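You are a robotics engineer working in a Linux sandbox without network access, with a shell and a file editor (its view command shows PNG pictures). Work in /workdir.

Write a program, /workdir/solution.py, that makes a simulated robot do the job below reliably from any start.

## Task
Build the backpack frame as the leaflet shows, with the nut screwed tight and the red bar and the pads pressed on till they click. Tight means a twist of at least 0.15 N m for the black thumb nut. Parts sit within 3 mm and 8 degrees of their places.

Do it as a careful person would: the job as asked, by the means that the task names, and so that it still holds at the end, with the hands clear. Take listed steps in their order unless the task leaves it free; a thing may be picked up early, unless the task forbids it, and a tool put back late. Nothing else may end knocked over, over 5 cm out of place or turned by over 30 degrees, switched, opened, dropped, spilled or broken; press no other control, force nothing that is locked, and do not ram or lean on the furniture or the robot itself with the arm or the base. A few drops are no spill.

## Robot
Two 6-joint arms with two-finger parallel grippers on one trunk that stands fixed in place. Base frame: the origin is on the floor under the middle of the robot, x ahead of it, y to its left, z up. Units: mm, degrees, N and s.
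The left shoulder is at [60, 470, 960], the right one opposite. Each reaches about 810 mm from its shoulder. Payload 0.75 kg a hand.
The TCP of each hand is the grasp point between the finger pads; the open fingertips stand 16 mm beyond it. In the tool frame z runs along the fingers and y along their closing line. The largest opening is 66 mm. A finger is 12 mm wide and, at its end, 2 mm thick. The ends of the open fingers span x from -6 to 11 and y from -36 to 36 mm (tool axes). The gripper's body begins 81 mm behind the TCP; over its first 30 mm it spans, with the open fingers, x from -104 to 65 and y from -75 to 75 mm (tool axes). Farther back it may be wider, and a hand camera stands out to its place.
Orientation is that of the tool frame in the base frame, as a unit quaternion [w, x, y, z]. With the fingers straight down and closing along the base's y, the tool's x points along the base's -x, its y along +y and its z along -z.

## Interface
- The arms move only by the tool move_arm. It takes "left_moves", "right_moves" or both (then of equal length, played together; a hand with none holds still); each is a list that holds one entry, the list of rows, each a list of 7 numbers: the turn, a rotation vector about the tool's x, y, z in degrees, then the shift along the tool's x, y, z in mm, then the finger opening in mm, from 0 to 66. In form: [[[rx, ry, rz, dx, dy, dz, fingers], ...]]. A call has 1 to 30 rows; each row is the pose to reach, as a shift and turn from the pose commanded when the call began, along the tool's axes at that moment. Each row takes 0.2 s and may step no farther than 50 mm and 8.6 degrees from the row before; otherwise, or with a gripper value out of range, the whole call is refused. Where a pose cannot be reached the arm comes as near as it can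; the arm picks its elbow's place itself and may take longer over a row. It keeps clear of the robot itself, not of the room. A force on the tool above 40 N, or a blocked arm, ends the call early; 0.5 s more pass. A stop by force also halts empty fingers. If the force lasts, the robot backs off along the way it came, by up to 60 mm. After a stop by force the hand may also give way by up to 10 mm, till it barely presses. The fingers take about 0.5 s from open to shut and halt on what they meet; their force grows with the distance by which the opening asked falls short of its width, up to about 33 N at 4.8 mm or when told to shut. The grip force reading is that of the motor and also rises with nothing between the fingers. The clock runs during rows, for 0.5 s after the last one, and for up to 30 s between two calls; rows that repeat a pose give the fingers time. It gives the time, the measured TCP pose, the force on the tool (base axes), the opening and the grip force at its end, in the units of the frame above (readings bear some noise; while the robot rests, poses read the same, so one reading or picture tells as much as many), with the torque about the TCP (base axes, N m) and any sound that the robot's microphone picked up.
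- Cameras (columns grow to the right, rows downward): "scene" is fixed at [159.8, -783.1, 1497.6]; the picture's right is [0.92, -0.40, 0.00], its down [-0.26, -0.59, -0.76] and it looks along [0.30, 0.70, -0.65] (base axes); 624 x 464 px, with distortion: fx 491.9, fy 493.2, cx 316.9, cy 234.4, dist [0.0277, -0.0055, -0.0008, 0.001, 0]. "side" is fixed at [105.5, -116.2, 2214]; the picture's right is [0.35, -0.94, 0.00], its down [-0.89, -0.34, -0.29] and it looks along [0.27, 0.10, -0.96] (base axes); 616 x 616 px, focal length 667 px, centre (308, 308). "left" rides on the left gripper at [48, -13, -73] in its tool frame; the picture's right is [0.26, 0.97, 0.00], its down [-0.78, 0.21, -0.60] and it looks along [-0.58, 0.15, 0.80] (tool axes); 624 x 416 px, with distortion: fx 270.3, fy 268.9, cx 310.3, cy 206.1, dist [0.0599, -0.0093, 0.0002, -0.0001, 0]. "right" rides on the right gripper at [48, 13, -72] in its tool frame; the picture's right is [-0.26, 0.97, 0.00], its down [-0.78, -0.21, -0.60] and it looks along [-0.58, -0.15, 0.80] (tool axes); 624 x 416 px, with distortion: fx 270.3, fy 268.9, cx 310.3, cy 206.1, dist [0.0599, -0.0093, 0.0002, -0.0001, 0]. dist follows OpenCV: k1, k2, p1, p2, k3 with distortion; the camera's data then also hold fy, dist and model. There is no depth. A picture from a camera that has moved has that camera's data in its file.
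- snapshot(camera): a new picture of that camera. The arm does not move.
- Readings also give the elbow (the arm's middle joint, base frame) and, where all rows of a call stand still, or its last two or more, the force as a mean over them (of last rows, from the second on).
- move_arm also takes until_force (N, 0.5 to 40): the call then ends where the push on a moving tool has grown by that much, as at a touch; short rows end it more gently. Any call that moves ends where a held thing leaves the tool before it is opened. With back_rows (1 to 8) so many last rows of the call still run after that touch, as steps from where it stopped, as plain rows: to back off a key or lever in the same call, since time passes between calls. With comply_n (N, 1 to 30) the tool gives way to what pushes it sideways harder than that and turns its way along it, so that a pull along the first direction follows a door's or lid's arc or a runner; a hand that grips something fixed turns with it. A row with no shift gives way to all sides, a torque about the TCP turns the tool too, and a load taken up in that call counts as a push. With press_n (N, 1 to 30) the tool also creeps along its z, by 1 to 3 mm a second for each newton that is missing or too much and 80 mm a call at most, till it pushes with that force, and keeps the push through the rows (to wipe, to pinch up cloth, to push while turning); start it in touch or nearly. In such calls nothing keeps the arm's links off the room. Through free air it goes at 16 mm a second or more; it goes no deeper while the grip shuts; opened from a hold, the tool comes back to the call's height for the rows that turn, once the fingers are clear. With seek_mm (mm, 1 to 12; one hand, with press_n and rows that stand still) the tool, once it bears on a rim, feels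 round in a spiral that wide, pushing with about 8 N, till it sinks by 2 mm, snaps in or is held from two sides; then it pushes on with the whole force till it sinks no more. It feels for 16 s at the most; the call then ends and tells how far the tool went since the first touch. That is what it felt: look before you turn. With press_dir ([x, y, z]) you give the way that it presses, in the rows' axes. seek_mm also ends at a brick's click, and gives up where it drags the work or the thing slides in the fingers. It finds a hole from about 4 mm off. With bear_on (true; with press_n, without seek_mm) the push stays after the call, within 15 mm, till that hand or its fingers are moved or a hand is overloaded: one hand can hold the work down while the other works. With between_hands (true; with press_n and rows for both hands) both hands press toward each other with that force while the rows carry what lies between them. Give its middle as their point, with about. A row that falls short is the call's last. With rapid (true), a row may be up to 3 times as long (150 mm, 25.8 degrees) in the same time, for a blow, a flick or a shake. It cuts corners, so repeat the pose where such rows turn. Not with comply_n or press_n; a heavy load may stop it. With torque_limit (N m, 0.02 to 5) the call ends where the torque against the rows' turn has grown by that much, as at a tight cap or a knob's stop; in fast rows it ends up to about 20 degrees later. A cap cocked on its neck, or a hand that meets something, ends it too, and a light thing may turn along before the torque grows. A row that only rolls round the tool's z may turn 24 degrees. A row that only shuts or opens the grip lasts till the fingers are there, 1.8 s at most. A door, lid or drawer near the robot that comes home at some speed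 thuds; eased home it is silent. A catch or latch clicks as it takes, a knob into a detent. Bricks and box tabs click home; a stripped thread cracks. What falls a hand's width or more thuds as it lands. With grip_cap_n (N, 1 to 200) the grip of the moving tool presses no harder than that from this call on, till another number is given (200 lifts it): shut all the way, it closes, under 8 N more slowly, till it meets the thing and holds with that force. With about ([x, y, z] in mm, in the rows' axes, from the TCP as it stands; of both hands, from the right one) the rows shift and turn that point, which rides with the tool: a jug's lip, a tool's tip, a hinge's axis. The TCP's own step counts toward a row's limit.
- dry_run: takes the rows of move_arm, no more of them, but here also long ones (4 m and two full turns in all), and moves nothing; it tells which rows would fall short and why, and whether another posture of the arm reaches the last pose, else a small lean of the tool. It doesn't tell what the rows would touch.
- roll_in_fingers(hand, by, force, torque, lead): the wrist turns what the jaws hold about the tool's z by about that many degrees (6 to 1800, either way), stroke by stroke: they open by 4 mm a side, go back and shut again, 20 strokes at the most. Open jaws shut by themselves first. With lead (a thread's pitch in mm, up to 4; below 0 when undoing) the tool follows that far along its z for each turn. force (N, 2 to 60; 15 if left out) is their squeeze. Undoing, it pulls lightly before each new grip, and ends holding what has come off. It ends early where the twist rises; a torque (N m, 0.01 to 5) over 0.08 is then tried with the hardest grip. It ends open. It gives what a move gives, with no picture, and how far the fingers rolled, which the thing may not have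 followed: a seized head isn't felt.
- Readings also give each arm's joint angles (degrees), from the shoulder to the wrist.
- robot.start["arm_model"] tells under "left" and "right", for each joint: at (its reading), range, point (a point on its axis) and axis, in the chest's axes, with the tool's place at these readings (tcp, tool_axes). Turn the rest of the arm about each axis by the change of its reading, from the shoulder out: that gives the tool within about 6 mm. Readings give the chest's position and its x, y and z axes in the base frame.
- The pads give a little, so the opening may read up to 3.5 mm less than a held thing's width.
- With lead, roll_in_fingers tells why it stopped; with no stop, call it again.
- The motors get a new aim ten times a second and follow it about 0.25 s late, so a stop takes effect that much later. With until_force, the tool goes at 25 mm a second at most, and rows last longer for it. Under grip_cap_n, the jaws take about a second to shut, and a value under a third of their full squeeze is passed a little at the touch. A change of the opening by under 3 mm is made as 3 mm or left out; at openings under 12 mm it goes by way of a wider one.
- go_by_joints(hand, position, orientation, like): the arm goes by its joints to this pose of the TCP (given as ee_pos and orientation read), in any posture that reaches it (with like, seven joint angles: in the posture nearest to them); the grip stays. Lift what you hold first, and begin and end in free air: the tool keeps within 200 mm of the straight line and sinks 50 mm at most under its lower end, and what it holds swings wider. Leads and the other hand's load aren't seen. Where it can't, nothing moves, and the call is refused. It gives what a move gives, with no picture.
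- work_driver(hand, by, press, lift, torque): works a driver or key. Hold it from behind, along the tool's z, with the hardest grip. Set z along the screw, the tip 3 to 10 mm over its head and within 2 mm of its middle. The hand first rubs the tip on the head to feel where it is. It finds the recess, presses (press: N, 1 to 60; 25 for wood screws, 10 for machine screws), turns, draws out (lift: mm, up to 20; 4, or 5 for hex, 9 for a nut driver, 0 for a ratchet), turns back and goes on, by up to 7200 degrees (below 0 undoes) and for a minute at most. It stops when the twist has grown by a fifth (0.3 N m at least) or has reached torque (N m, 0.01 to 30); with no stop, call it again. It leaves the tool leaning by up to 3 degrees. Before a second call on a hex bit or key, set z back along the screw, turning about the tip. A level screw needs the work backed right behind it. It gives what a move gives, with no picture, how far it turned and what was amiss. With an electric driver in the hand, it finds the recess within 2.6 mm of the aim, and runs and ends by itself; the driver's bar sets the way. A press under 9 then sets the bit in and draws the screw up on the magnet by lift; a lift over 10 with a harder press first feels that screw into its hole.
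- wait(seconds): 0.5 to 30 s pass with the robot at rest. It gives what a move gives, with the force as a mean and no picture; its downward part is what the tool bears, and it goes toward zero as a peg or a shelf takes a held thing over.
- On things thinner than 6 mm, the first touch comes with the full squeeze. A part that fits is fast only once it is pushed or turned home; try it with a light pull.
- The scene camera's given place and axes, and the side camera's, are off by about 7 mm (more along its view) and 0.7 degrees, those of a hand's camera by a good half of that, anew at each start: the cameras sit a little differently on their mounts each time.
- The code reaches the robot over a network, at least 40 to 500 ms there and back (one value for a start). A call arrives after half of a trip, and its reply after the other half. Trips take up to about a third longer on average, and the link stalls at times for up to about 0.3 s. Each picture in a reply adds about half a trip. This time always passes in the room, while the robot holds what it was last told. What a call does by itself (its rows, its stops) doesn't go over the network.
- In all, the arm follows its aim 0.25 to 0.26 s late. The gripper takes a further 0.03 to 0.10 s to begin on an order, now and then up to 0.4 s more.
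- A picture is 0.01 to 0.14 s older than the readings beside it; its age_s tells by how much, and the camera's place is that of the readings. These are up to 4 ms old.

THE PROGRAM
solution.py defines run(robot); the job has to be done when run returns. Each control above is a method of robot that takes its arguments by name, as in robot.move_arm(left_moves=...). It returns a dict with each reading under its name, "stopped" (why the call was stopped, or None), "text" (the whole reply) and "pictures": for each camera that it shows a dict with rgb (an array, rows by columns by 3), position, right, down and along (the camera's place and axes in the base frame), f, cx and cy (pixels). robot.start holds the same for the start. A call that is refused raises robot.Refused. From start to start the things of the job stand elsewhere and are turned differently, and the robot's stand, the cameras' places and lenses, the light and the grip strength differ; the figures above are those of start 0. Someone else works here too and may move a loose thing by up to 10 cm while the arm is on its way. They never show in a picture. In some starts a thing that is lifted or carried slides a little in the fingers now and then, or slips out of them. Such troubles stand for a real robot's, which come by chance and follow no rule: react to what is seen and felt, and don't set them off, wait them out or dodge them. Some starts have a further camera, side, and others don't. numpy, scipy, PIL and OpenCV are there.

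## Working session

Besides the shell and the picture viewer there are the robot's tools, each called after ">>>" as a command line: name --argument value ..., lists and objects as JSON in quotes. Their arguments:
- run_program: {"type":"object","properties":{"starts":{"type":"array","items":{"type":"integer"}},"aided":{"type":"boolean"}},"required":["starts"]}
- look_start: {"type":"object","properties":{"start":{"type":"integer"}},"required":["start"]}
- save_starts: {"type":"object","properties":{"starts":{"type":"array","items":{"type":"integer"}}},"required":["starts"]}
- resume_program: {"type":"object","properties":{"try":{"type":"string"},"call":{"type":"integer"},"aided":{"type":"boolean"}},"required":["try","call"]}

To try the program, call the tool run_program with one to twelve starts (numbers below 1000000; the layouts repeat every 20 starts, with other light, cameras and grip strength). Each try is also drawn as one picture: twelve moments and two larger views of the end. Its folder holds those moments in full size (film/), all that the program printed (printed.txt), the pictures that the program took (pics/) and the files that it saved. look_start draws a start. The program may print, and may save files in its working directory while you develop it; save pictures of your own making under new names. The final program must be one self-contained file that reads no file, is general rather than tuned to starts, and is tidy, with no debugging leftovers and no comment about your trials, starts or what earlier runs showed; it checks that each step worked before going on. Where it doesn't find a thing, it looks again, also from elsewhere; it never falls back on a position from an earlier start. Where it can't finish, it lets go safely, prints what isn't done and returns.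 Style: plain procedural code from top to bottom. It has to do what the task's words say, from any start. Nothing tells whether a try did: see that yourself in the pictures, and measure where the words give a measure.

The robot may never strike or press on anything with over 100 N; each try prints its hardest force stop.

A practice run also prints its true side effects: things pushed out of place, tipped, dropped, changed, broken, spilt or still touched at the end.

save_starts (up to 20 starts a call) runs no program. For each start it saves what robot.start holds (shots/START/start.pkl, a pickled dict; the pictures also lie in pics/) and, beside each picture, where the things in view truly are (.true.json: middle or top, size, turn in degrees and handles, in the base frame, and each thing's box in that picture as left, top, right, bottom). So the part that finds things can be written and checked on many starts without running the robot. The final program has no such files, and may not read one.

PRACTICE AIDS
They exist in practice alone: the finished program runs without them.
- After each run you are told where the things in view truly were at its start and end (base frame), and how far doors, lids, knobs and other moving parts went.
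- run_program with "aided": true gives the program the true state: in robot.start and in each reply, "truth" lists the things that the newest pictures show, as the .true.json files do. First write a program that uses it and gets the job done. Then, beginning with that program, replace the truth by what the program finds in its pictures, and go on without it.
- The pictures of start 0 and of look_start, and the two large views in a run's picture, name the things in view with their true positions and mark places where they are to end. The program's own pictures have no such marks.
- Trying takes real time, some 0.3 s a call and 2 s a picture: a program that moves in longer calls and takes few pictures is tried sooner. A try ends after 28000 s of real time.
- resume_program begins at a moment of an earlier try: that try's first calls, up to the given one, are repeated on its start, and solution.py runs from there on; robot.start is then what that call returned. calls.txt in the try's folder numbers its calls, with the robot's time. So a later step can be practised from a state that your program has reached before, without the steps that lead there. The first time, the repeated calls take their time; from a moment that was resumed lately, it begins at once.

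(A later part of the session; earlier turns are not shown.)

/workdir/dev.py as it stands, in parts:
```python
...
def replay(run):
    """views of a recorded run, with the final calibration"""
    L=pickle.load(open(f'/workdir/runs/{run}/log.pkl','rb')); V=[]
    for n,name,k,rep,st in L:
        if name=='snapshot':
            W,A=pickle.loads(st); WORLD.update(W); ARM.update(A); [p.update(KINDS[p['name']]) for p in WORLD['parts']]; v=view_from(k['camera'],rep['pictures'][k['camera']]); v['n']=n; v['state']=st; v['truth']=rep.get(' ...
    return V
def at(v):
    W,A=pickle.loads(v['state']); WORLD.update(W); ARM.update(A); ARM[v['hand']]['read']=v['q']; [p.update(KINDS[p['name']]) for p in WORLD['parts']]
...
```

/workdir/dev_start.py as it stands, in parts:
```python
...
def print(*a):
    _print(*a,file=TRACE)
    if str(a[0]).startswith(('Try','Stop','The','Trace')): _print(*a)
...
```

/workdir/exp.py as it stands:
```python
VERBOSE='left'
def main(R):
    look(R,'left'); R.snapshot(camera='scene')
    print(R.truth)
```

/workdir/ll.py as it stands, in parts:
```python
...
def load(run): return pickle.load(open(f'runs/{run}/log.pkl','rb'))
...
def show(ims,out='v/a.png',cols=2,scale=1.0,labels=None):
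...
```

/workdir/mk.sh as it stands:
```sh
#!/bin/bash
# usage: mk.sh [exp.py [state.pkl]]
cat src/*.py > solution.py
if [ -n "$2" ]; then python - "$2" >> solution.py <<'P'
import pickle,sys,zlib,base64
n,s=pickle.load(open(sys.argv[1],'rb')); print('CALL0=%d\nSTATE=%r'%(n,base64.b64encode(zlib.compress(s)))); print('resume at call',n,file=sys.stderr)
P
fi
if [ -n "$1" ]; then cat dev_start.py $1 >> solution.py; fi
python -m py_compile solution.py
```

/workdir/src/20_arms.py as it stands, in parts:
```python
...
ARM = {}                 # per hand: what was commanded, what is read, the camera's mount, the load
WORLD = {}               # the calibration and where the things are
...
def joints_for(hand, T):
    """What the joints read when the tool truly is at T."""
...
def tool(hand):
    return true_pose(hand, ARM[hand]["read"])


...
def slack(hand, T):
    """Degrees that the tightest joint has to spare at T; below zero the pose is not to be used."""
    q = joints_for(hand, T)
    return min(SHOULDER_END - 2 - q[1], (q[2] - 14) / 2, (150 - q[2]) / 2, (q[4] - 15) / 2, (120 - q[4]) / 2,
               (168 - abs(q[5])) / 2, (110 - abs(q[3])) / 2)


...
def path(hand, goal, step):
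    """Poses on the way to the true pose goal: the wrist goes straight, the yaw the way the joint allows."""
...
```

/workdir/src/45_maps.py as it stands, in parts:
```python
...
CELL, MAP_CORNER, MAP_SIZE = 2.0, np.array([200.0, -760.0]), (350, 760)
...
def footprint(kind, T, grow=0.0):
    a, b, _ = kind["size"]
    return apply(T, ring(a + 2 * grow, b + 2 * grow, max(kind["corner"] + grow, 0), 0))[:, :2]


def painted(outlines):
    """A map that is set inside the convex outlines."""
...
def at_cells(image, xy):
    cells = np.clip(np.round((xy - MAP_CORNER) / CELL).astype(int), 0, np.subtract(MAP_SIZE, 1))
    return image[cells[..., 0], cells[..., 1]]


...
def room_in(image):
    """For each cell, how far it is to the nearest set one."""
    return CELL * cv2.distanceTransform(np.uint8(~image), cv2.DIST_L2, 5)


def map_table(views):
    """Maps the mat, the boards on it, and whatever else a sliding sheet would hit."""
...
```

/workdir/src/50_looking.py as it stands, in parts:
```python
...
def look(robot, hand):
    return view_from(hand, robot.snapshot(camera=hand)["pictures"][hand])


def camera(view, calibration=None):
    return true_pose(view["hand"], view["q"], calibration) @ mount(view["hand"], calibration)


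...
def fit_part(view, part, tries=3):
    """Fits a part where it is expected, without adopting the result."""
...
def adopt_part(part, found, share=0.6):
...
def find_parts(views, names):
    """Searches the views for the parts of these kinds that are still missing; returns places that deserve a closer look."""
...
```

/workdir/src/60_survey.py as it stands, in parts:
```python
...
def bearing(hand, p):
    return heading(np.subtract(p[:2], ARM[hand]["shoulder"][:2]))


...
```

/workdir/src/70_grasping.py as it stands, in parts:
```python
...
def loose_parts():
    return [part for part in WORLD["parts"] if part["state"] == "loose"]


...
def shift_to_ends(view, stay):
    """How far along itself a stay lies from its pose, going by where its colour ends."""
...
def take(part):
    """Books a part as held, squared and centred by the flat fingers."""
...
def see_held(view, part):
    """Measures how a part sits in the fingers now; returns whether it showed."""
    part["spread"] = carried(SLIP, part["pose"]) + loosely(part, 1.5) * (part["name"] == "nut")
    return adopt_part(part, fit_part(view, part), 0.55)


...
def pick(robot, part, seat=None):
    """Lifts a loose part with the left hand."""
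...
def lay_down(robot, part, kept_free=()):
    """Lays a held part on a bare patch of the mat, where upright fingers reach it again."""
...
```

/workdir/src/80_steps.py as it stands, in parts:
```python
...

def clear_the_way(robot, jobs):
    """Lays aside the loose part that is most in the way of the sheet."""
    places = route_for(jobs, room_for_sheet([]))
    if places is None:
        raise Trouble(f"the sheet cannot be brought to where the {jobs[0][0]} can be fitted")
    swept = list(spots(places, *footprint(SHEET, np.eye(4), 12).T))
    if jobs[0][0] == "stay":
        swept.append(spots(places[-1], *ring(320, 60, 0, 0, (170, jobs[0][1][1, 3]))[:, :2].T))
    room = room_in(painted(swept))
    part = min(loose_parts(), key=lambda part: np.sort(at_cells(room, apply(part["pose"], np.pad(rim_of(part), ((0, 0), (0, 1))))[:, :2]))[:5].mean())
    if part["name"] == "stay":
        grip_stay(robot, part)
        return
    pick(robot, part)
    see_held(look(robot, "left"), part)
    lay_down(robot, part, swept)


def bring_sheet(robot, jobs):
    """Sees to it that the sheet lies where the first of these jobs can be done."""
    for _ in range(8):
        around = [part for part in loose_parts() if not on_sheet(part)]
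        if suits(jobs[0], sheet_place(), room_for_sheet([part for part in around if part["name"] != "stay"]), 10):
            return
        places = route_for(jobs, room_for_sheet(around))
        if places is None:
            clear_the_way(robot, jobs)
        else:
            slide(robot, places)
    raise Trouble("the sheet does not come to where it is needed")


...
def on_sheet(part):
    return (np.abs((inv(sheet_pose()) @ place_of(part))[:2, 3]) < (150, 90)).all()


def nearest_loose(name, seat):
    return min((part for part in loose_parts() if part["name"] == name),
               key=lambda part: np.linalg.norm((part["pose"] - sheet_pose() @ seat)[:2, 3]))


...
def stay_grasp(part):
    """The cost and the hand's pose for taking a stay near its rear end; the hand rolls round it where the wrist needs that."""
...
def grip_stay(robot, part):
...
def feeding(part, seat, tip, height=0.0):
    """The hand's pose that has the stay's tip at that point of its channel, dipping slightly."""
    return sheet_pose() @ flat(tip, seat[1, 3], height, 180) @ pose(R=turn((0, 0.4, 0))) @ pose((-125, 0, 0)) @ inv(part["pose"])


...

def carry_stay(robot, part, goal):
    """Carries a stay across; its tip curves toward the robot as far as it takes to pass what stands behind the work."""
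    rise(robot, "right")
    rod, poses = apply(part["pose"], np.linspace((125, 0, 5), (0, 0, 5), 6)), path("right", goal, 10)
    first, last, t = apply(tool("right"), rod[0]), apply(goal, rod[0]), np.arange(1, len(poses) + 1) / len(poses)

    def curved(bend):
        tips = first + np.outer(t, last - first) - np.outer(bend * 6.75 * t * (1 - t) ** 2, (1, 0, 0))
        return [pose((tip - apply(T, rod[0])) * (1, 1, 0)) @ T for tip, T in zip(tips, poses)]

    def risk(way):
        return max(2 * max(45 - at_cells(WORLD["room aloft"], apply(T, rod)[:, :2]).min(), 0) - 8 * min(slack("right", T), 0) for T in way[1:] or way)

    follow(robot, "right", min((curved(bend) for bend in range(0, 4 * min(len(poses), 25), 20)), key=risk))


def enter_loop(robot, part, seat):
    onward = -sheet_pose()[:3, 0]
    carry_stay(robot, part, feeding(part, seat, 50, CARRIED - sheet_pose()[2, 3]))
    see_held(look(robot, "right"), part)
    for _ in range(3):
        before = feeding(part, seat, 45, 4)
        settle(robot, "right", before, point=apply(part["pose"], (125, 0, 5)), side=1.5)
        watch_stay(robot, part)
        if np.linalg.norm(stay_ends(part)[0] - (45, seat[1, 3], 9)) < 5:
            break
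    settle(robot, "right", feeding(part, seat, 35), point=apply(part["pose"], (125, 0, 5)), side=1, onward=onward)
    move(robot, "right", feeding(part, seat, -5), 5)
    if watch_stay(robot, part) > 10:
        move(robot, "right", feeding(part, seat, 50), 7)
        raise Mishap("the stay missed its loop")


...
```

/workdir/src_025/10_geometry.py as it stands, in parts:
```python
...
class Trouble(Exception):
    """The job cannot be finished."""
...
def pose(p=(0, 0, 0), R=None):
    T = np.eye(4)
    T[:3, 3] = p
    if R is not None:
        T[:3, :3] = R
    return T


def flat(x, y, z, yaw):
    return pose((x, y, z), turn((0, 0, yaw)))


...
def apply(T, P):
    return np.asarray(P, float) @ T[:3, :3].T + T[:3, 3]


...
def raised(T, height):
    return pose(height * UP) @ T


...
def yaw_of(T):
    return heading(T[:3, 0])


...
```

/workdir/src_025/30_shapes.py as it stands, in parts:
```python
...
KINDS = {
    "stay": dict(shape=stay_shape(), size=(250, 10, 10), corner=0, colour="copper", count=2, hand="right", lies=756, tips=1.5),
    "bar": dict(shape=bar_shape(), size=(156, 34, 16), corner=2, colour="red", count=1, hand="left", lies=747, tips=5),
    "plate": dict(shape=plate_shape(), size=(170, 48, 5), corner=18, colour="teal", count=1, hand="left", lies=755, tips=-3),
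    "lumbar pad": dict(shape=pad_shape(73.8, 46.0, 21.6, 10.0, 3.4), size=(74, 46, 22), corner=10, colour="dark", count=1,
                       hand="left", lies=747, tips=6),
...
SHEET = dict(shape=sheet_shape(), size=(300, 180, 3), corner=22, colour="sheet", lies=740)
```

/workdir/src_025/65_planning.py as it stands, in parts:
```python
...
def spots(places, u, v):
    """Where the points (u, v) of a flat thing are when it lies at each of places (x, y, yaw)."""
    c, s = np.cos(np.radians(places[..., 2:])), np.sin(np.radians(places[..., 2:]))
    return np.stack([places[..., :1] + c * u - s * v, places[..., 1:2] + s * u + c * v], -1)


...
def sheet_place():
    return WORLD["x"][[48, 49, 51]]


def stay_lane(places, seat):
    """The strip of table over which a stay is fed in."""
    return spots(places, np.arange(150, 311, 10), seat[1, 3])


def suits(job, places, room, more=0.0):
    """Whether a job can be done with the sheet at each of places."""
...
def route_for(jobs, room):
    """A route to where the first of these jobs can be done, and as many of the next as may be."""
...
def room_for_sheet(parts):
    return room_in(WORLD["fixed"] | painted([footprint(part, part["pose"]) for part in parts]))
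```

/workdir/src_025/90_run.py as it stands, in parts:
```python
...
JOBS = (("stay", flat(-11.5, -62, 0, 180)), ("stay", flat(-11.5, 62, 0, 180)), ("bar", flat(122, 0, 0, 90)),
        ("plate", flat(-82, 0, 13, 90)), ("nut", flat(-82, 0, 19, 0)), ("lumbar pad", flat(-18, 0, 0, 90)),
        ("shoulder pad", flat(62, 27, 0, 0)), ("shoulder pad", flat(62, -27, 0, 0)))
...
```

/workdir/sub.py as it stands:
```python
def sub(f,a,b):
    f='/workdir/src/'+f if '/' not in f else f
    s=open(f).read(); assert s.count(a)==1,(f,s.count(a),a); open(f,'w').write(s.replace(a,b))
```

```bash
cd /workdir && cat > t.py <<'E'
from sub import sub
s=open('src/80_steps.py').read()
a=s.index('def carry_stay'); b=s.index('def enter_loop')
s=s[:a]+'''def carry_stay(robot, part, goal):
    """Carries a stay across; its tip curves toward the robot as far as it takes to pass what stands behind the work."""
    rise(robot, "right")
    rod, poses = apply(part["pose"], np.linspace((125, 0, 5), (0, 0, 5), 6)), path("right", goal, 6)
    first, last = apply(tool("right"), rod[0]), apply(goal, rod[0])
    t = np.arange(1, len(poses) + 1) / len(poses)

    def curved(bend):
        tips = first + np.outer(t, last - first) - np.outer(t * (1 - t) ** 2, (bend * np.linalg.norm(last - first), 0, 0))
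        return [pose((tip - apply(T, rod[0])) * (1, 1, 0)) @ T for tip, T in zip(tips, poses)]

    def risk(T):
        return max(45 - at_cells(WORLD["room aloft"], apply(T, rod)[:, :2]).min(), -4 * slack("right", T), 0)

    follow(robot, "right", min(map(curved, np.linspace(-0.6, 1.8, 9)), key=lambda way: sum(risk(T) ** 2 for T in way)))


'''+s[b:]
a=s.index('def clear_the_way'); b=s.index('def bring_sheet')
s=s[:a]+'''def clear_the_way(robot, jobs):
    """Takes away the loose part that is most in the way of the sheet; a stay is kept in the hand."""
    name, seat = jobs[0]
    places = route_for(jobs, room_for_sheet([]))
    parts = [part for part in loose_parts() if not on_sheet(part) and not ARM[part["hand"]]["holds"]]
    if places is None or not parts:
        raise Trouble(f"the sheet cannot be brought to where the {name} can be fitted")
    swept = list(spots(places, *footprint(SHEET, np.eye(4), 12).T))
    if name == "stay":
        swept.append(np.vstack([stay_lane(places[-1], pose((0, v, 0)) @ seat) for v in (-26, 26)]))
    room = room_in(painted(swept))
    part = min(parts, key=lambda part: np.percentile(room[painted([footprint(part, part["pose"])])], 10))
    if part["name"] == "stay":
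        grip_stay(robot, part)
    else:
        pick(robot, part)
        see_held(look(robot, "left"), part)
        lay_down(robot, part, swept)


'''+s[b:]
open('src/80_steps.py','w').write(s)
E
python t.py; cat > t.py <<'E'
exec(open('dev.py').read())
import resource
ims=[];L=[]
def rise(*a): pass
def follow(robot,hand,poses,opening=None): global WAY; WAY=poses
for run in sorted(glob.glob('runs/02[2-5]_start*/state_job0.pkl')):
    n,s=pickle.load(open(run,'rb'))
    W,A=pickle.loads(s); WORLD.update(W); ARM.update(A); [p.update(KINDS[p['name']]) for p in WORLD['parts']]
    WORLD['room aloft']=room_in(WORLD['fixed']&WORLD['mat']&(room_in(WORLD['by boards'])>19))
    im=np.zeros(MAP_SIZE+(3,),np.uint8); im[WORLD['mat']]=(0,90,0); im[WORLD['fixed']]=(100,100,100); im[WORLD['by boards']]=(160,120,40); im[WORLD['room aloft']==0]=200
    out=[]
    for k in range(2):
        room=room_for_sheet(loose_parts()); ARM['right']['holds']=None
        if not suits(JOBS[k],sheet_place(),room,10):
            P=route_for(JOBS[k:],room)
            if P is None: P=route_for(JOBS[k:],room_for_sheet([]))
            WORLD['x'][[48,49,51]]=P[-1]
        part=nearest_loose(*JOBS[k])
        def handicap(T): return min(stay_grasp(dict(part, pose=T))[0], 99) - np.cos(np.radians(yaw_of(T) - bearing("right", T[:3, 3])))
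        part["pose"] = min((part["pose"], part["pose"] @ flat(0, 0, 0, 180)), key=handicap)
        G=stay_grasp(part)[1]; ARM['right']['read']=joints_for('right',G); take(part); ARM['right']['read']=joints_for('right',raised(G,35))
        t=time.time(); carry_stay(None,part,feeding(part,JOBS[k][1],50,47)); t=time.time()-t
        tips=np.array([apply(T@part['pose'],(125,0,5)) for T in WAY]); H=np.array([T[:3,3] for T in WAY]); Q=np.array([joints_for('right',T) for T in WAY])
        out.append('n %d clear %.0f slack %.1f step %.0f dq %.1f'%(len(WAY),at_cells(WORLD['room aloft'],tips[:,:2]).min(),min(slack('right',T) for T in WAY),np.linalg.norm(np.diff(H,axis=0),axis=1).max(),np.abs(np.diff(Q,axis=0)).max()))
        for a,b in list(zip(tips,H))[::2]: cv2.line(im,*[tuple(int(c) for c in ((p[:2]-MAP_CORNER)/CELL)[::-1]) for p in (a,b)],(255,255*k,0))
        part.update(state='fitted',pose=JOBS[k][1])
    print(run[5:17],out,'%.1f'%t); ims.append(im[::-1,::-1][:,250:700].copy()); L.append(run[5:17])
ll.show(ims[:16],cols=4,scale=0.7,labels=L)
E
python t.py
```

```text
022_start0/s ['n 50 clear 102 slack 8.5 step 9 dq 3.6', 'n 42 clear 50 slack 7.1 step 10 dq 3.4'] 0.1
023_start14/ ['n 40 clear 168 slack 7.1 step 7 dq 3.5', 'n 31 clear 136 slack 4.7 step 7 dq 3.6'] 0.1
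023_start18/ ['n 29 clear 113 slack 3.5 step 8 dq 4.4', 'n 31 clear 95 slack 4.9 step 9 dq 5.0'] 0.1
023_start4/s ['n 30 clear 89 slack 6.1 step 9 dq 2.0', 'n 35 clear 68 slack 8.5 step 9 dq 1.6'] 0.1
024_start1/s ['n 38 clear 56 slack 3.4 step 10 dq 5.6', 'n 37 clear 54 slack 3.6 step 10 dq 2.2'] 0.1
024_start11/ ['n 39 clear 104 slack 5.6 step 8 dq 4.6', 'n 31 clear 110 slack 3.6 step 9 dq 4.6'] 0.1
024_start13/ ['n 49 clear 107 slack 6.4 step 8 dq 3.7', 'n 49 clear 64 slack 5.2 step 10 dq 3.8'] 0.1
024_start17/ ['n 33 clear 59 slack 5.0 step 9 dq 3.9', 'n 30 clear 46 slack 5.7 step 8 dq 1.8'] 0.1
024_start18/ ['n 29 clear 113 slack 3.4 step 8 dq 4.4', 'n 31 clear 96 slack 4.9 step 9 dq 5.0'] 0.1
024_start4/s ['n 30 clear 89 slack 6.1 step 9 dq 2.0', 'n 35 clear 67 slack 8.5 step 9 dq 1.5'] 0.1
024_start6/s ['n 35 clear 52 slack 4.5 step 8 dq 4.0', 'n 26 clear 51 slack 3.2 step 9 dq 3.5'] 0.1
024_start7/s ['n 43 clear 66 slack 4.5 step 8 dq 4.7', 'n 43 clear 62 slack 2.9 step 11 dq 5.4'] 0.1
025_start20/ ['n 50 clear 110 slack 8.7 step 9 dq 3.5', 'n 42 clear 71 slack 6.8 step 9 dq 3.5'] 0.1
025_start23/ ['n 37 clear 48 slack 4.3 step 11 dq 3.5', 'n 31 clear 50 slack 4.6 step 11 dq 3.0'] 0.1
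025_start25/ ['n 38 clear 87 slack 3.6 step 7 dq 1.5', 'n 30 clear 82 slack 5.0 step 7 dq 1.7'] 0.1
025_start28/ ['n 39 clear 58 slack 5.7 step 7 dq 3.4', 'n 30 clear 62 slack 3.7 step 7 dq 3.5'] 0.1
025_start29/ ['n 37 clear 51 slack 3.1 step 8 dq 5.2', 'n 29 clear 50 slack 3.3 step 7 dq 4.8'] 0.1
025_start30/ ['n 38 clear 87 slack 4.9 step 8 dq 5.2', 'n 37 clear 66 slack 4.4 step 10 dq 2.3'] 0.1
025_start35/ ['n 46 clear 113 slack 7.5 step 8 dq 3.3', 'n 36 clear 63 slack 2.6 step 7 dq 3.3'] 0.1
025_start39/ ['n 35 clear 106 slack 4.9 step 8 dq 5.1', 'n 30 clear 96 slack 5.5 step 9 dq 1.5'] 0.1
```

View /workdir/v/a.png

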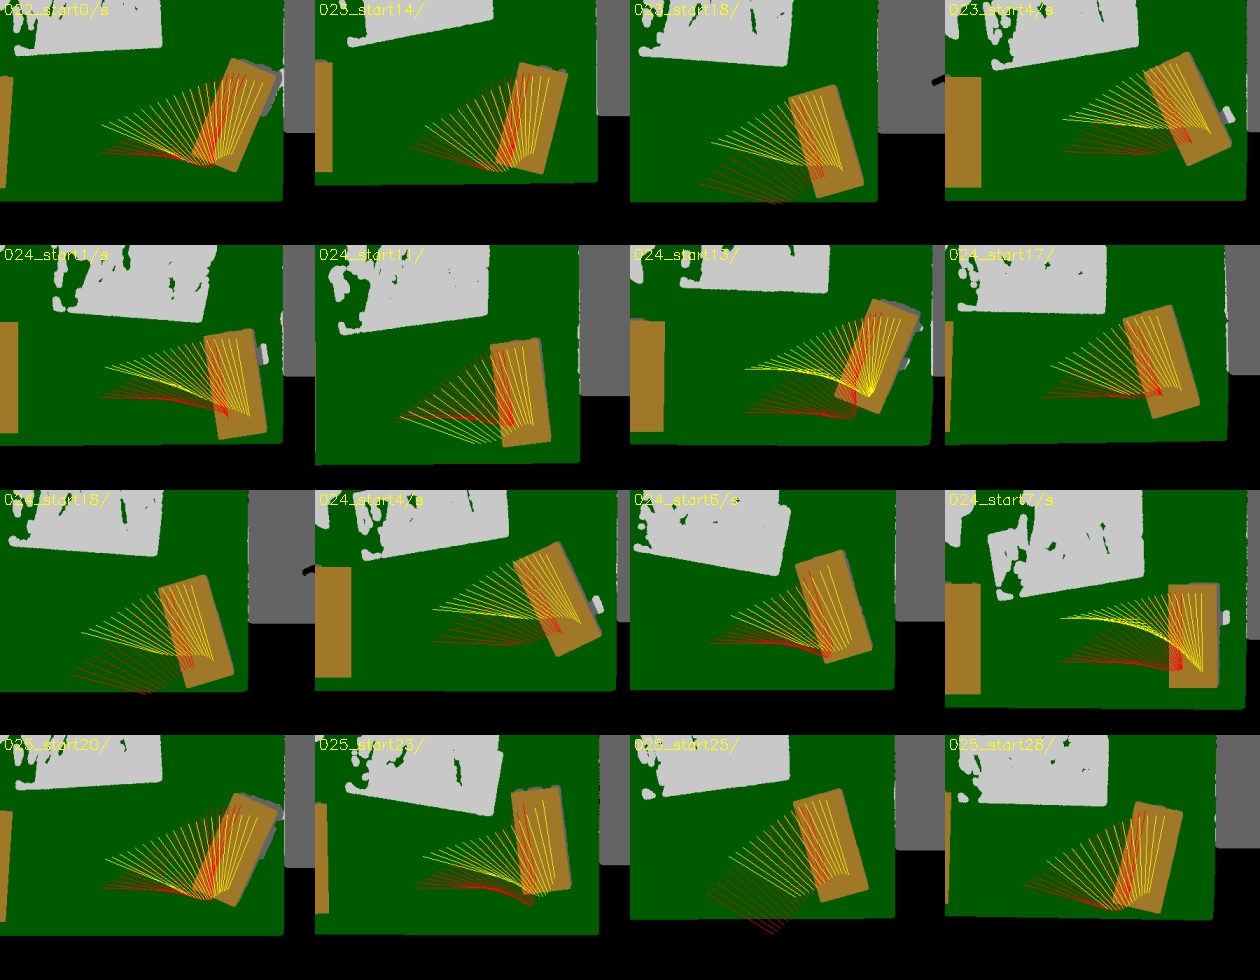

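```bash
cd /workdir && python - <<'E'
from sub import sub
sub('80_steps.py','np.linspace(-0.6, 1.8, 9)','(0, 0.4, -0.4, 0.8, 1.2, 1.6)')
E
cat > t.py <<'E'
exec(open('dev.py').read())
import resource
def mem(s): print(s,resource.getrusage(resource.RUSAGE_SELF).ru_maxrss//1024,'MB %.1f s'%time.process_time())
mem('import')
V=replay('025_start32'); mem('replay')
at(V[-1]); WORLD['parts']=[]
print(find_parts(V[10:14],[n for n in KINDS if n!='stay']),[(p['name'],round(p['score'],2)) for p in WORLD['parts']]); mem('find')
map_table(V[:18]); mem('map')
ARM['right']['holds']=None
route_for(JOBS,room_for_sheet(loose_parts())); mem('route')
# end test for stays
for run in ('025_start29','025_start20','025_start25','024_start6'):
  V=replay(run)
  for v in V:
    at(v)
    if v['hand']=='right' and v['n']>43:
        for p in loose_parts():
            if p['name']=='stay' and np.linalg.norm((camera(v)-p['pose'])[:3,3])<260:
                f=fit_part(v,p)
                if adopt_part(p,f): print(run,v['n'],p['pose'][:3,3],shift_to_ends(v,p))
E
python t.py
```

```text
import 93 MB 0.6 s
replay 188 MB 0.9 s
[array([ 310.00,  270.00,  747.00])] [('bar', np.float64(0.87)), ('plate', np.float64(0.96)), ('shoulder pad', np.float64(0.9)), ('shoulder pad', np.float64(0.75)), ('nut', np.float64(0.82))]
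find 229 MB 11.5 s
map 262 MB 12.6 s
route 301 MB 13.2 s
025_start29 47 [ 516.86 -396.69  757.85] 0
025_start29 47 [ 506.07 -337.88  758.51] 0
025_start29 49 [ 516.74 -396.32  758.95] 0
025_start29 49 [ 506.11 -337.97  758.73] 0
025_start29 73 [ 415.37   43.61  742.52] 0
025_start29 92 [ 516.27 -396.98  757.78] 0
025_start29 94 [ 516.22 -397.52  758.10] 0
025_start29 117 [ 546.77 -392.93  756.47] -29
025_start29 119 [ 545.78 -393.00  757.36] -16
025_start29 146 [525.30 -39.78 742.76] -22
025_start29 148 [524.90 -40.78 742.70] -20
025_start29 163 [523.88 -39.24 743.06] -19
025_start29 165 [523.34 -40.57 742.98] -18
025_start29 179 [524.16 -40.05 742.86] -12
025_start29 181 [523.74 -41.47 742.70] -16
025_start29 199 [524.17 -40.66 741.40] -9
025_start29 201 [522.92 -42.53 740.59] -12
025_start29 216 [524.87 -39.23 742.67] -8
025_start29 218 [524.05 -41.15 741.65] -7
025_start29 232 [524.47 -40.17 741.84] 0
025_start29 234 [523.58 -41.53 742.68] -3
025_start20 47 [ 584.28 -386.52  756.57] 0
025_start20 47 [ 542.05 -433.60  755.69] -20
025_start20 49 [ 584.13 -386.67  757.51] 0
025_start20 49 [ 545.19 -434.39  757.77] 0
025_start25 62 [ 592.53 -344.31  755.60] 1
025_start25 62 [ 576.38 -286.39  756.13] 0
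025_start25 64 [ 592.32 -344.07  756.43] 0
025_start25 64 [ 576.47 -286.74  756.74] 0
025_start25 90 [ 475.21  107.40  743.01] 1
025_start25 95 [ 592.51 -344.16  755.80] 0
025_start25 97 [ 592.52 -344.57  756.82] 0
025_start25 124 [ 584.76   49.24  741.66] 0
024_start6 47 [ 557.73 -295.42  755.96] 0
024_start6 47 [ 574.79 -352.75  756.69] 0
024_start6 49 [ 557.50 -295.57  757.22] 0
024_start6 49 [ 574.36 -352.53  757.66] 0
024_start6 73 [ 463.18   97.56  742.32] 0
024_start6 90 [ 574.91 -353.36  755.55] 0
024_start6 92 [ 575.01 -353.49  757.34] 0
024_start6 119 [ 501.68   69.52  741.90] 1
```

```bash
cd /workdir && ./mk.sh none.py
```

```text
(no output)
```

>>> run_program --starts '[23,29,20,32,22,30,34,36]' --aided true

```text
start 23: the program ran to its end; ended at 646 s after 315 calls; force stops 0; side effects: none; picture: runs/028_start23/film.png
truly, at the start (base frame, mm): frame stay middle [594.0, -354.0, 761.0], turned 97.0 degrees; frame stay middle [601.0, -413.0, 761.0], turned 97.0 degrees; teal hip plate middle [598.0, 373.0, 758.0], turned -89.0 degrees; red top bar middle [605.0, 288.0, 756.0], turned -89.0 degrees; black thumb nut middle [496.0, 251.0, 754.0], turned 126.0 degrees; shoulder pad middle [466.0, 373.0, 757.0], turned -89.0 degrees; shoulder pad middle [403.0, 372.0, 757.0], turned -89.0 degrees; lumbar pad middle [420.0, 277.0, 759.0], turned 1.0 degrees; pad board middle [539.0, 327.0, 748.0], turned -89.0 degrees; backpack frame sheet middle [520.0, 30.0, 755.0], turned -90.0 degrees
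truly, at the end (base frame, mm): frame stay middle [411.0, 162.0, 749.0], turned 98.0 degrees; frame stay middle [431.0, 39.0, 749.0], turned 98.0 degrees; teal hip plate middle [491.0, 110.0, 759.0], turned -172.0 degrees; red top bar middle [290.0, 81.0, 752.0], turned -172.0 degrees; black thumb nut middle [486.0, 101.0, 773.0], turned -26.0 degrees; shoulder pad middle [466.0, 373.0, 757.0], turned -89.0 degrees; shoulder pad middle [403.0, 372.0, 757.0], turned -89.0 degrees; lumbar pad middle [420.0, 277.0, 759.0], turned 1.0 degrees; pad board middle [539.0, 327.0, 748.0], turned -89.0 degrees; stay board middle [598.0, -385.0, 750.0], turned -83.0 degrees; backpack frame sheet middle [410.0, 98.0, 755.0], turned -172.0 degrees; teal cord lock barrel middle [660.0, -695.0, 764.0], turned -90.0 degrees
Trying again: the bar is not where it was
Trying again: the nut is not on its seat
Stopped, as not found: nut. Not done: nut, lumbar pad, shoulder pad, shoulder pad.

start 29: the program ran to its end; ended at 1058 s after 489 calls; force stops 0; side effects: none; picture: runs/028_start29/film.png
truly, at the start (base frame, mm): frame stay middle [505.0, -336.0, 761.0], turned 101.0 degrees; frame stay middle [516.0, -395.0, 761.0], turned 101.0 degrees; teal hip plate middle [532.0, 360.0, 758.0], turned -89.0 degrees; red top bar middle [538.0, 275.0, 756.0], turned -89.0 degrees; black thumb nut middle [440.0, 205.0, 746.0], turned -180.0 degrees; shoulder pad middle [400.0, 361.0, 757.0], turned -89.0 degrees; shoulder pad middle [319.0, 331.0, 757.0], turned 177.0 degrees; lumbar pad middle [318.0, 218.0, 758.0], turned 142.0 degrees; pad board middle [472.0, 314.0, 748.0], turned -89.0 degrees; backpack frame sheet middle [470.0, 30.0, 755.0],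 turned -90.0 degrees
truly, at the end (base frame, mm): frame stay middle [404.0, 40.0, 749.0], turned 179.0 degrees; frame stay middle [528.0, 36.0, 749.0], turned -2.0 degrees; teal hip plate middle [467.0, 108.0, 759.0], turned -92.0 degrees; red top bar middle [462.0, -95.0, 752.0], turned -92.0 degrees; black thumb nut middle [468.0, 109.0, 768.0], turned 28.0 degrees; shoulder pad middle [436.0, -34.0, 753.0], turned 88.0 degrees; shoulder pad middle [490.0, -36.0, 753.0], turned -91.0 degrees; lumbar pad middle [466.0, 45.0, 755.0], turned -92.0 degrees; stay board middle [511.0, -366.0, 750.0], turned -79.0 degrees; pad board middle [472.0, 314.0, 748.0], turned -89.0 degrees; teal cord lock barrel middle [610.0, -695.0, 764.0], turned -90.0 degrees; backpack frame sheet middle [465.0, 27.0, 755.0], turned -92.0 degrees; red cord lock barrel middle [670.0, -695.0, 764.0], turned -90.0 degrees
Trying again: the stay slipped out of the fingers
Trying again: the sheet is not where it was
The frame is built.

start 20: the program ran to its end; ended at 1132 s after 513 calls; force stops 0; side effects: none; picture: runs/028_start20/film.png
truly, at the start (base frame, mm): frame stay middle [585.0, -385.0, 761.0], turned 66.0 degrees; frame stay middle [560.0, -440.0, 761.0], turned 66.0 degrees; teal hip plate middle [591.0, 372.0, 758.0], turned -94.0 degrees; red top bar middle [591.0, 287.0, 756.0], turned -94.0 degrees; black thumb nut middle [480.0, 293.0, 754.0], turned 68.0 degrees; shoulder pad middle [460.0, 384.0, 757.0], turned -94.0 degrees; shoulder pad middle [374.0, 395.0, 756.0], turned 106.0 degrees; lumbar pad middle [387.0, 297.0, 759.0], turned -14.0 degrees; pad board middle [528.0, 331.0, 748.0], turned -94.0 degrees; backpack frame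 sheet middle [520.0, 30.0, 755.0], turned -90.0 degrees
truly, at the end (base frame, mm): frame stay middle [459.0, 50.0, 749.0], turned 176.0 degrees; frame stay middle [582.0, 42.0, 749.0], turned 176.0 degrees; teal hip plate middle [525.0, 116.0, 759.0], turned -94.0 degrees; red top bar middle [512.0, -87.0, 752.0], turned -93.0 degrees; black thumb nut middle [525.0, 116.0, 768.0], turned -132.0 degrees; shoulder pad middle [542.0, -29.0, 753.0], turned 87.0 degrees; shoulder pad middle [489.0, -26.0, 753.0], turned -94.0 degrees; lumbar pad middle [521.0, 53.0, 755.0], turned 87.0 degrees; pad board middle [529.0, 331.0, 748.0], turned -94.0 degrees; stay board middle [572.0, -414.0, 750.0], turned -114.0 degrees; backpack frame sheet middle [519.0, 35.0, 755.0], turned -94.0 degrees; teal cord lock barrel middle [660.0, -695.0, 764.0], turned -90.0 degrees
Trying again: the stay lies farther along than it seemed
Trying again: the stay missed its loop
Trying again: the shoulder pad did not click
The frame is built.

start 32: the program ran to its end; ended at 1034 s after 476 calls; force stops 0; side effects: none; picture: runs/028_start32/film.png
truly, at the start (base frame, mm): frame stay middle [558.0, -375.0, 761.0], turned 70.0 degrees; frame stay middle [538.0, -431.0, 761.0], turned 70.0 degrees; teal hip plate middle [530.0, 350.0, 758.0], turned -90.0 degrees; red top bar middle [535.0, 265.0, 756.0], turned -90.0 degrees; black thumb nut middle [418.0, 243.0, 754.0], turned 90.0 degrees; shoulder pad middle [404.0, 376.0, 757.0], turned -115.0 degrees; shoulder pad middle [322.0, 179.0, 749.0], turned -42.0 degrees; lumbar pad middle [310.0, 271.0, 758.0], turned 83.0 degrees; pad board middle [470.0, 305.0, 748.0], turned -90.0 degrees; backpack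 frame sheet middle [470.0, 30.0, 755.0], turned -90.0 degrees; lining middle [826.0, 337.0, 759.0], its own corners [[797.0, 398.0, 741.0], [723.0, 276.0, 752.0], [910.0, 333.0, 741.0], [832.0, 456.0, 741.0]], 30% lying open
truly, at the end (base frame, mm): frame stay middle [406.0, 40.0, 749.0], turned 180.0 degrees; frame stay middle [529.0, 39.0, 749.0], turned 179.0 degrees; teal hip plate middle [468.0, 110.0, 759.0], turned -91.0 degrees; red top bar middle [466.0, -94.0, 752.0], turned -90.0 degrees; black thumb nut middle [468.0, 110.0, 768.0], turned -122.0 degrees; shoulder pad middle [440.0, -33.0, 753.0], turned -91.0 degrees; shoulder pad middle [494.0, -34.0, 753.0], turned 90.0 degrees; lumbar pad middle [468.0, 46.0, 755.0], turned 90.0 degrees; pad board middle [470.0, 305.0, 748.0], turned -90.0 degrees; stay board middle [548.0, -404.0, 750.0], turned -110.0 degrees; teal cord lock barrel middle [610.0, -695.0, 764.0], turned -90.0 degrees; backpack frame sheet middle [467.0, 28.0, 755.0], turned -90.0 degrees; red cord lock barrel middle [670.0, -695.0, 764.0], turned -90.0 degrees
Trying again: the stay lies farther along than it seemed
Trying again: the stay lies farther along than it seemed
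The frame is built.

start 22: the program ran to its end; ended at 802 s after 420 calls; force stops 0; side effects: none; picture: runs/028_start22/film.png
truly, at the start (base frame, mm): frame stay middle [505.0, -365.0, 761.0], turned 89.0 degrees; frame stay middle [504.0, -425.0, 761.0], turned 89.0 degrees; teal hip plate middle [541.0, 363.0, 758.0], turned -93.0 degrees; red top bar middle [540.0, 278.0, 756.0], turned -93.0 degrees; black thumb nut middle [404.0, 279.0, 754.0], turned -3.0 degrees; shoulder pad middle [409.0, 374.0, 757.0], turned -93.0 degrees; shoulder pad middle [346.0, 378.0, 757.0], turned -93.0 degrees; lumbar pad middle [321.0, 258.0, 759.0], turned -106.0 degrees; backpack frame sheet middle [470.0, 30.0, 755.0], turned -90.0 degrees; pad board middle [478.0, 322.0, 748.0], turned -93.0 degrees; stay board middle [504.0, -396.0, 750.0], turned -91.0 degrees; leaflet middle [772.0, -52.0, 873.0], turned -87.0 degrees
truly, at the end (base frame, mm): frame stay middle [400.0, 36.0, 749.0], turned -180.0 degrees; frame stay middle [525.0, 38.0, 749.0], turned 180.0 degrees; teal hip plate middle [462.0, 109.0, 759.0], turned -91.0 degrees; red top bar middle [462.0, -95.0, 752.0], turned -90.0 degrees; black thumb nut middle [462.0, 109.0, 768.0], turned 148.0 degrees; shoulder pad middle [489.0, -35.0, 753.0], turned -90.0 degrees; shoulder pad middle [435.0, -35.0, 753.0], turned -91.0 degrees; lumbar pad middle [462.0, 45.0, 755.0], turned -90.0 degrees; stay board middle [504.0, -396.0, 750.0], turned -91.0 degrees; pad board middle [478.0, 322.0, 748.0], turned -93.0 degrees; teal cord lock barrel middle [610.0, -695.0, 764.0], turned -90.0 degrees; backpack frame sheet middle [462.0, 27.0, 755.0], turned -90.0 degrees
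The frame is built.

start 30: the program ran to its end; ended at 942 s after 442 calls; force stops 0; side effects: none; picture: runs/028_start30/film.png
truly, at the start (base frame, mm): frame stay middle [501.0, -360.0, 761.0], turned 103.0 degrees; frame stay middle [514.0, -419.0, 761.0], turned 103.0 degrees; teal hip plate middle [530.0, 350.0, 758.0], turned -90.0 degrees; red top bar middle [547.0, 244.0, 756.0], turned 95.0 degrees; black thumb nut middle [413.0, 286.0, 754.0], turned -169.0 degrees; shoulder pad middle [398.0, 353.0, 757.0], turned -90.0 degrees; shoulder pad middle [306.0, 343.0, 755.0], turned 174.0 degrees; lumbar pad middle [330.0, 254.0, 759.0], turned 74.0 degrees; backpack frame sheet middle [470.0, 30.0, 755.0], turned -90.0 degrees; pad board middle [470.0, 305.0, 748.0], turned -90.0 degrees
truly, at the end (base frame, mm): frame stay middle [403.0, 44.0, 749.0], turned 180.0 degrees; frame stay middle [527.0, 43.0, 749.0], turned 180.0 degrees; teal hip plate middle [465.0, 114.0, 759.0], turned -91.0 degrees; red top bar middle [464.0, -90.0, 752.0], turned -90.0 degrees; black thumb nut middle [465.0, 114.0, 768.0], turned -18.0 degrees; shoulder pad middle [437.0, -30.0, 753.0], turned 90.0 degrees; shoulder pad middle [491.0, -31.0, 753.0], turned -90.0 degrees; lumbar pad middle [464.0, 50.0, 755.0], turned 90.0 degrees; stay board middle [508.0, -391.0, 750.0], turned -77.0 degrees; pad board middle [470.0, 305.0, 748.0], turned -90.0 degrees; teal cord lock barrel middle [610.0, -695.0, 764.0], turned -90.0 degrees; backpack frame sheet middle [464.0, 32.0, 755.0], turned -90.0 degrees
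The frame is built.

start 34: the program ran to its end; ended at 189 s after 71 calls; force stops 0; side effects: none; picture: runs/028_start34/film.png
truly, at the start (base frame, mm): frame stay middle [569.0, -334.0, 761.0], turned 75.0 degrees; frame stay middle [554.0, -393.0, 761.0], turned 75.0 degrees; teal hip plate middle [630.0, 350.0, 758.0], turned -90.0 degrees; red top bar middle [524.0, 283.0, 756.0], turned 92.0 degrees; black thumb nut middle [626.0, 211.0, 752.0], turned 82.0 degrees; shoulder pad middle [498.0, 353.0, 757.0], turned -90.0 degrees; shoulder pad middle [497.0, 432.0, 749.0], turned -15.0 degrees; lumbar pad middle [417.0, 210.0, 757.0], turned -105.0 degrees; pad board middle [570.0, 305.0, 748.0], turned -90.0 degrees; backpack frame sheet middle [570.0, 30.0, 755.0], turned -90.0 degrees
truly, at the end (base frame, mm): frame stay middle [569.0, -334.0, 761.0], turned 75.0 degrees; frame stay middle [554.0, -393.0, 761.0], turned 75.0 degrees; teal hip plate middle [630.0, 350.0, 758.0], turned -90.0 degrees; red top bar middle [524.0, 283.0, 756.0], turned 92.0 degrees; black thumb nut middle [626.0, 211.0, 752.0], turned 82.0 degrees; shoulder pad middle [498.0, 353.0, 757.0], turned -90.0 degrees; shoulder pad middle [497.0, 432.0, 749.0], turned -15.0 degrees; lumbar pad middle [417.0, 210.0, 757.0], turned -105.0 degrees; stay board middle [561.0, -365.0, 750.0], turned -105.0 degrees; pad board middle [570.0, 305.0, 748.0], turned -90.0 degrees; backpack frame sheet middle [570.0, 30.0, 755.0], turned -90.0 degrees
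Stopped, as not found: bar, plate, lumbar pad, shoulder pad, nut. Not done: stay, stay, bar, plate, nut, lumbar pad, shoulder pad, shoulder pad.

start 36: the program ran to its end; ended at 1083 s after 558 calls; force stops 0; side effects: none; picture: runs/028_start36/film.png
truly, at the start (base frame, mm): frame stay middle [511.0, -371.0, 761.0], turned 83.0 degrees; frame stay middle [504.0, -430.0, 761.0], turned 83.0 degrees; teal hip plate middle [530.0, 350.0, 758.0], turned -90.0 degrees; red top bar middle [535.0, 265.0, 756.0], turned -90.0 degrees; black thumb nut middle [476.0, 219.0, 754.0], turned -75.0 degrees; shoulder pad middle [398.0, 353.0, 757.0], turned -90.0 degrees; shoulder pad middle [303.0, 368.0, 755.0], turned -62.0 degrees; lumbar pad middle [370.0, 244.0, 759.0], turned 17.0 degrees; pad board middle [470.0, 305.0, 748.0], turned -90.0 degrees; backpack frame sheet middle [470.0, 30.0, 755.0], turned -90.0 degrees
truly, at the end (base frame, mm): frame stay middle [401.0, 44.0, 749.0], turned 179.0 degrees; frame stay middle [525.0, 42.0, 749.0], turned 179.0 degrees; teal hip plate middle [464.0, 114.0, 759.0], turned -92.0 degrees; red top bar middle [458.0, -90.0, 752.0], turned -92.0 degrees; black thumb nut middle [464.0, 114.0, 768.0], turned 82.0 degrees; shoulder pad middle [487.0, -31.0, 753.0], turned 89.0 degrees; shoulder pad middle [433.0, -30.0, 753.0], turned 89.0 degrees; lumbar pad middle [462.0, 50.0, 755.0], turned 89.0 degrees; pad board middle [470.0, 305.0, 748.0], turned -90.0 degrees; stay board middle [508.0, -401.0, 750.0], turned -97.0 degrees; teal cord lock barrel middle [610.0, -695.0, 764.0], turned -90.0 degrees; backpack frame sheet middle [462.0, 32.0, 755.0], turned -92.0 degrees; red cord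 lock barrel middle [670.0, -695.0, 764.0], turned -90.0 degrees
Trying again: the stay is not home in its pocket
Trying again: the plate did not drop over its key
The frame is built.
```

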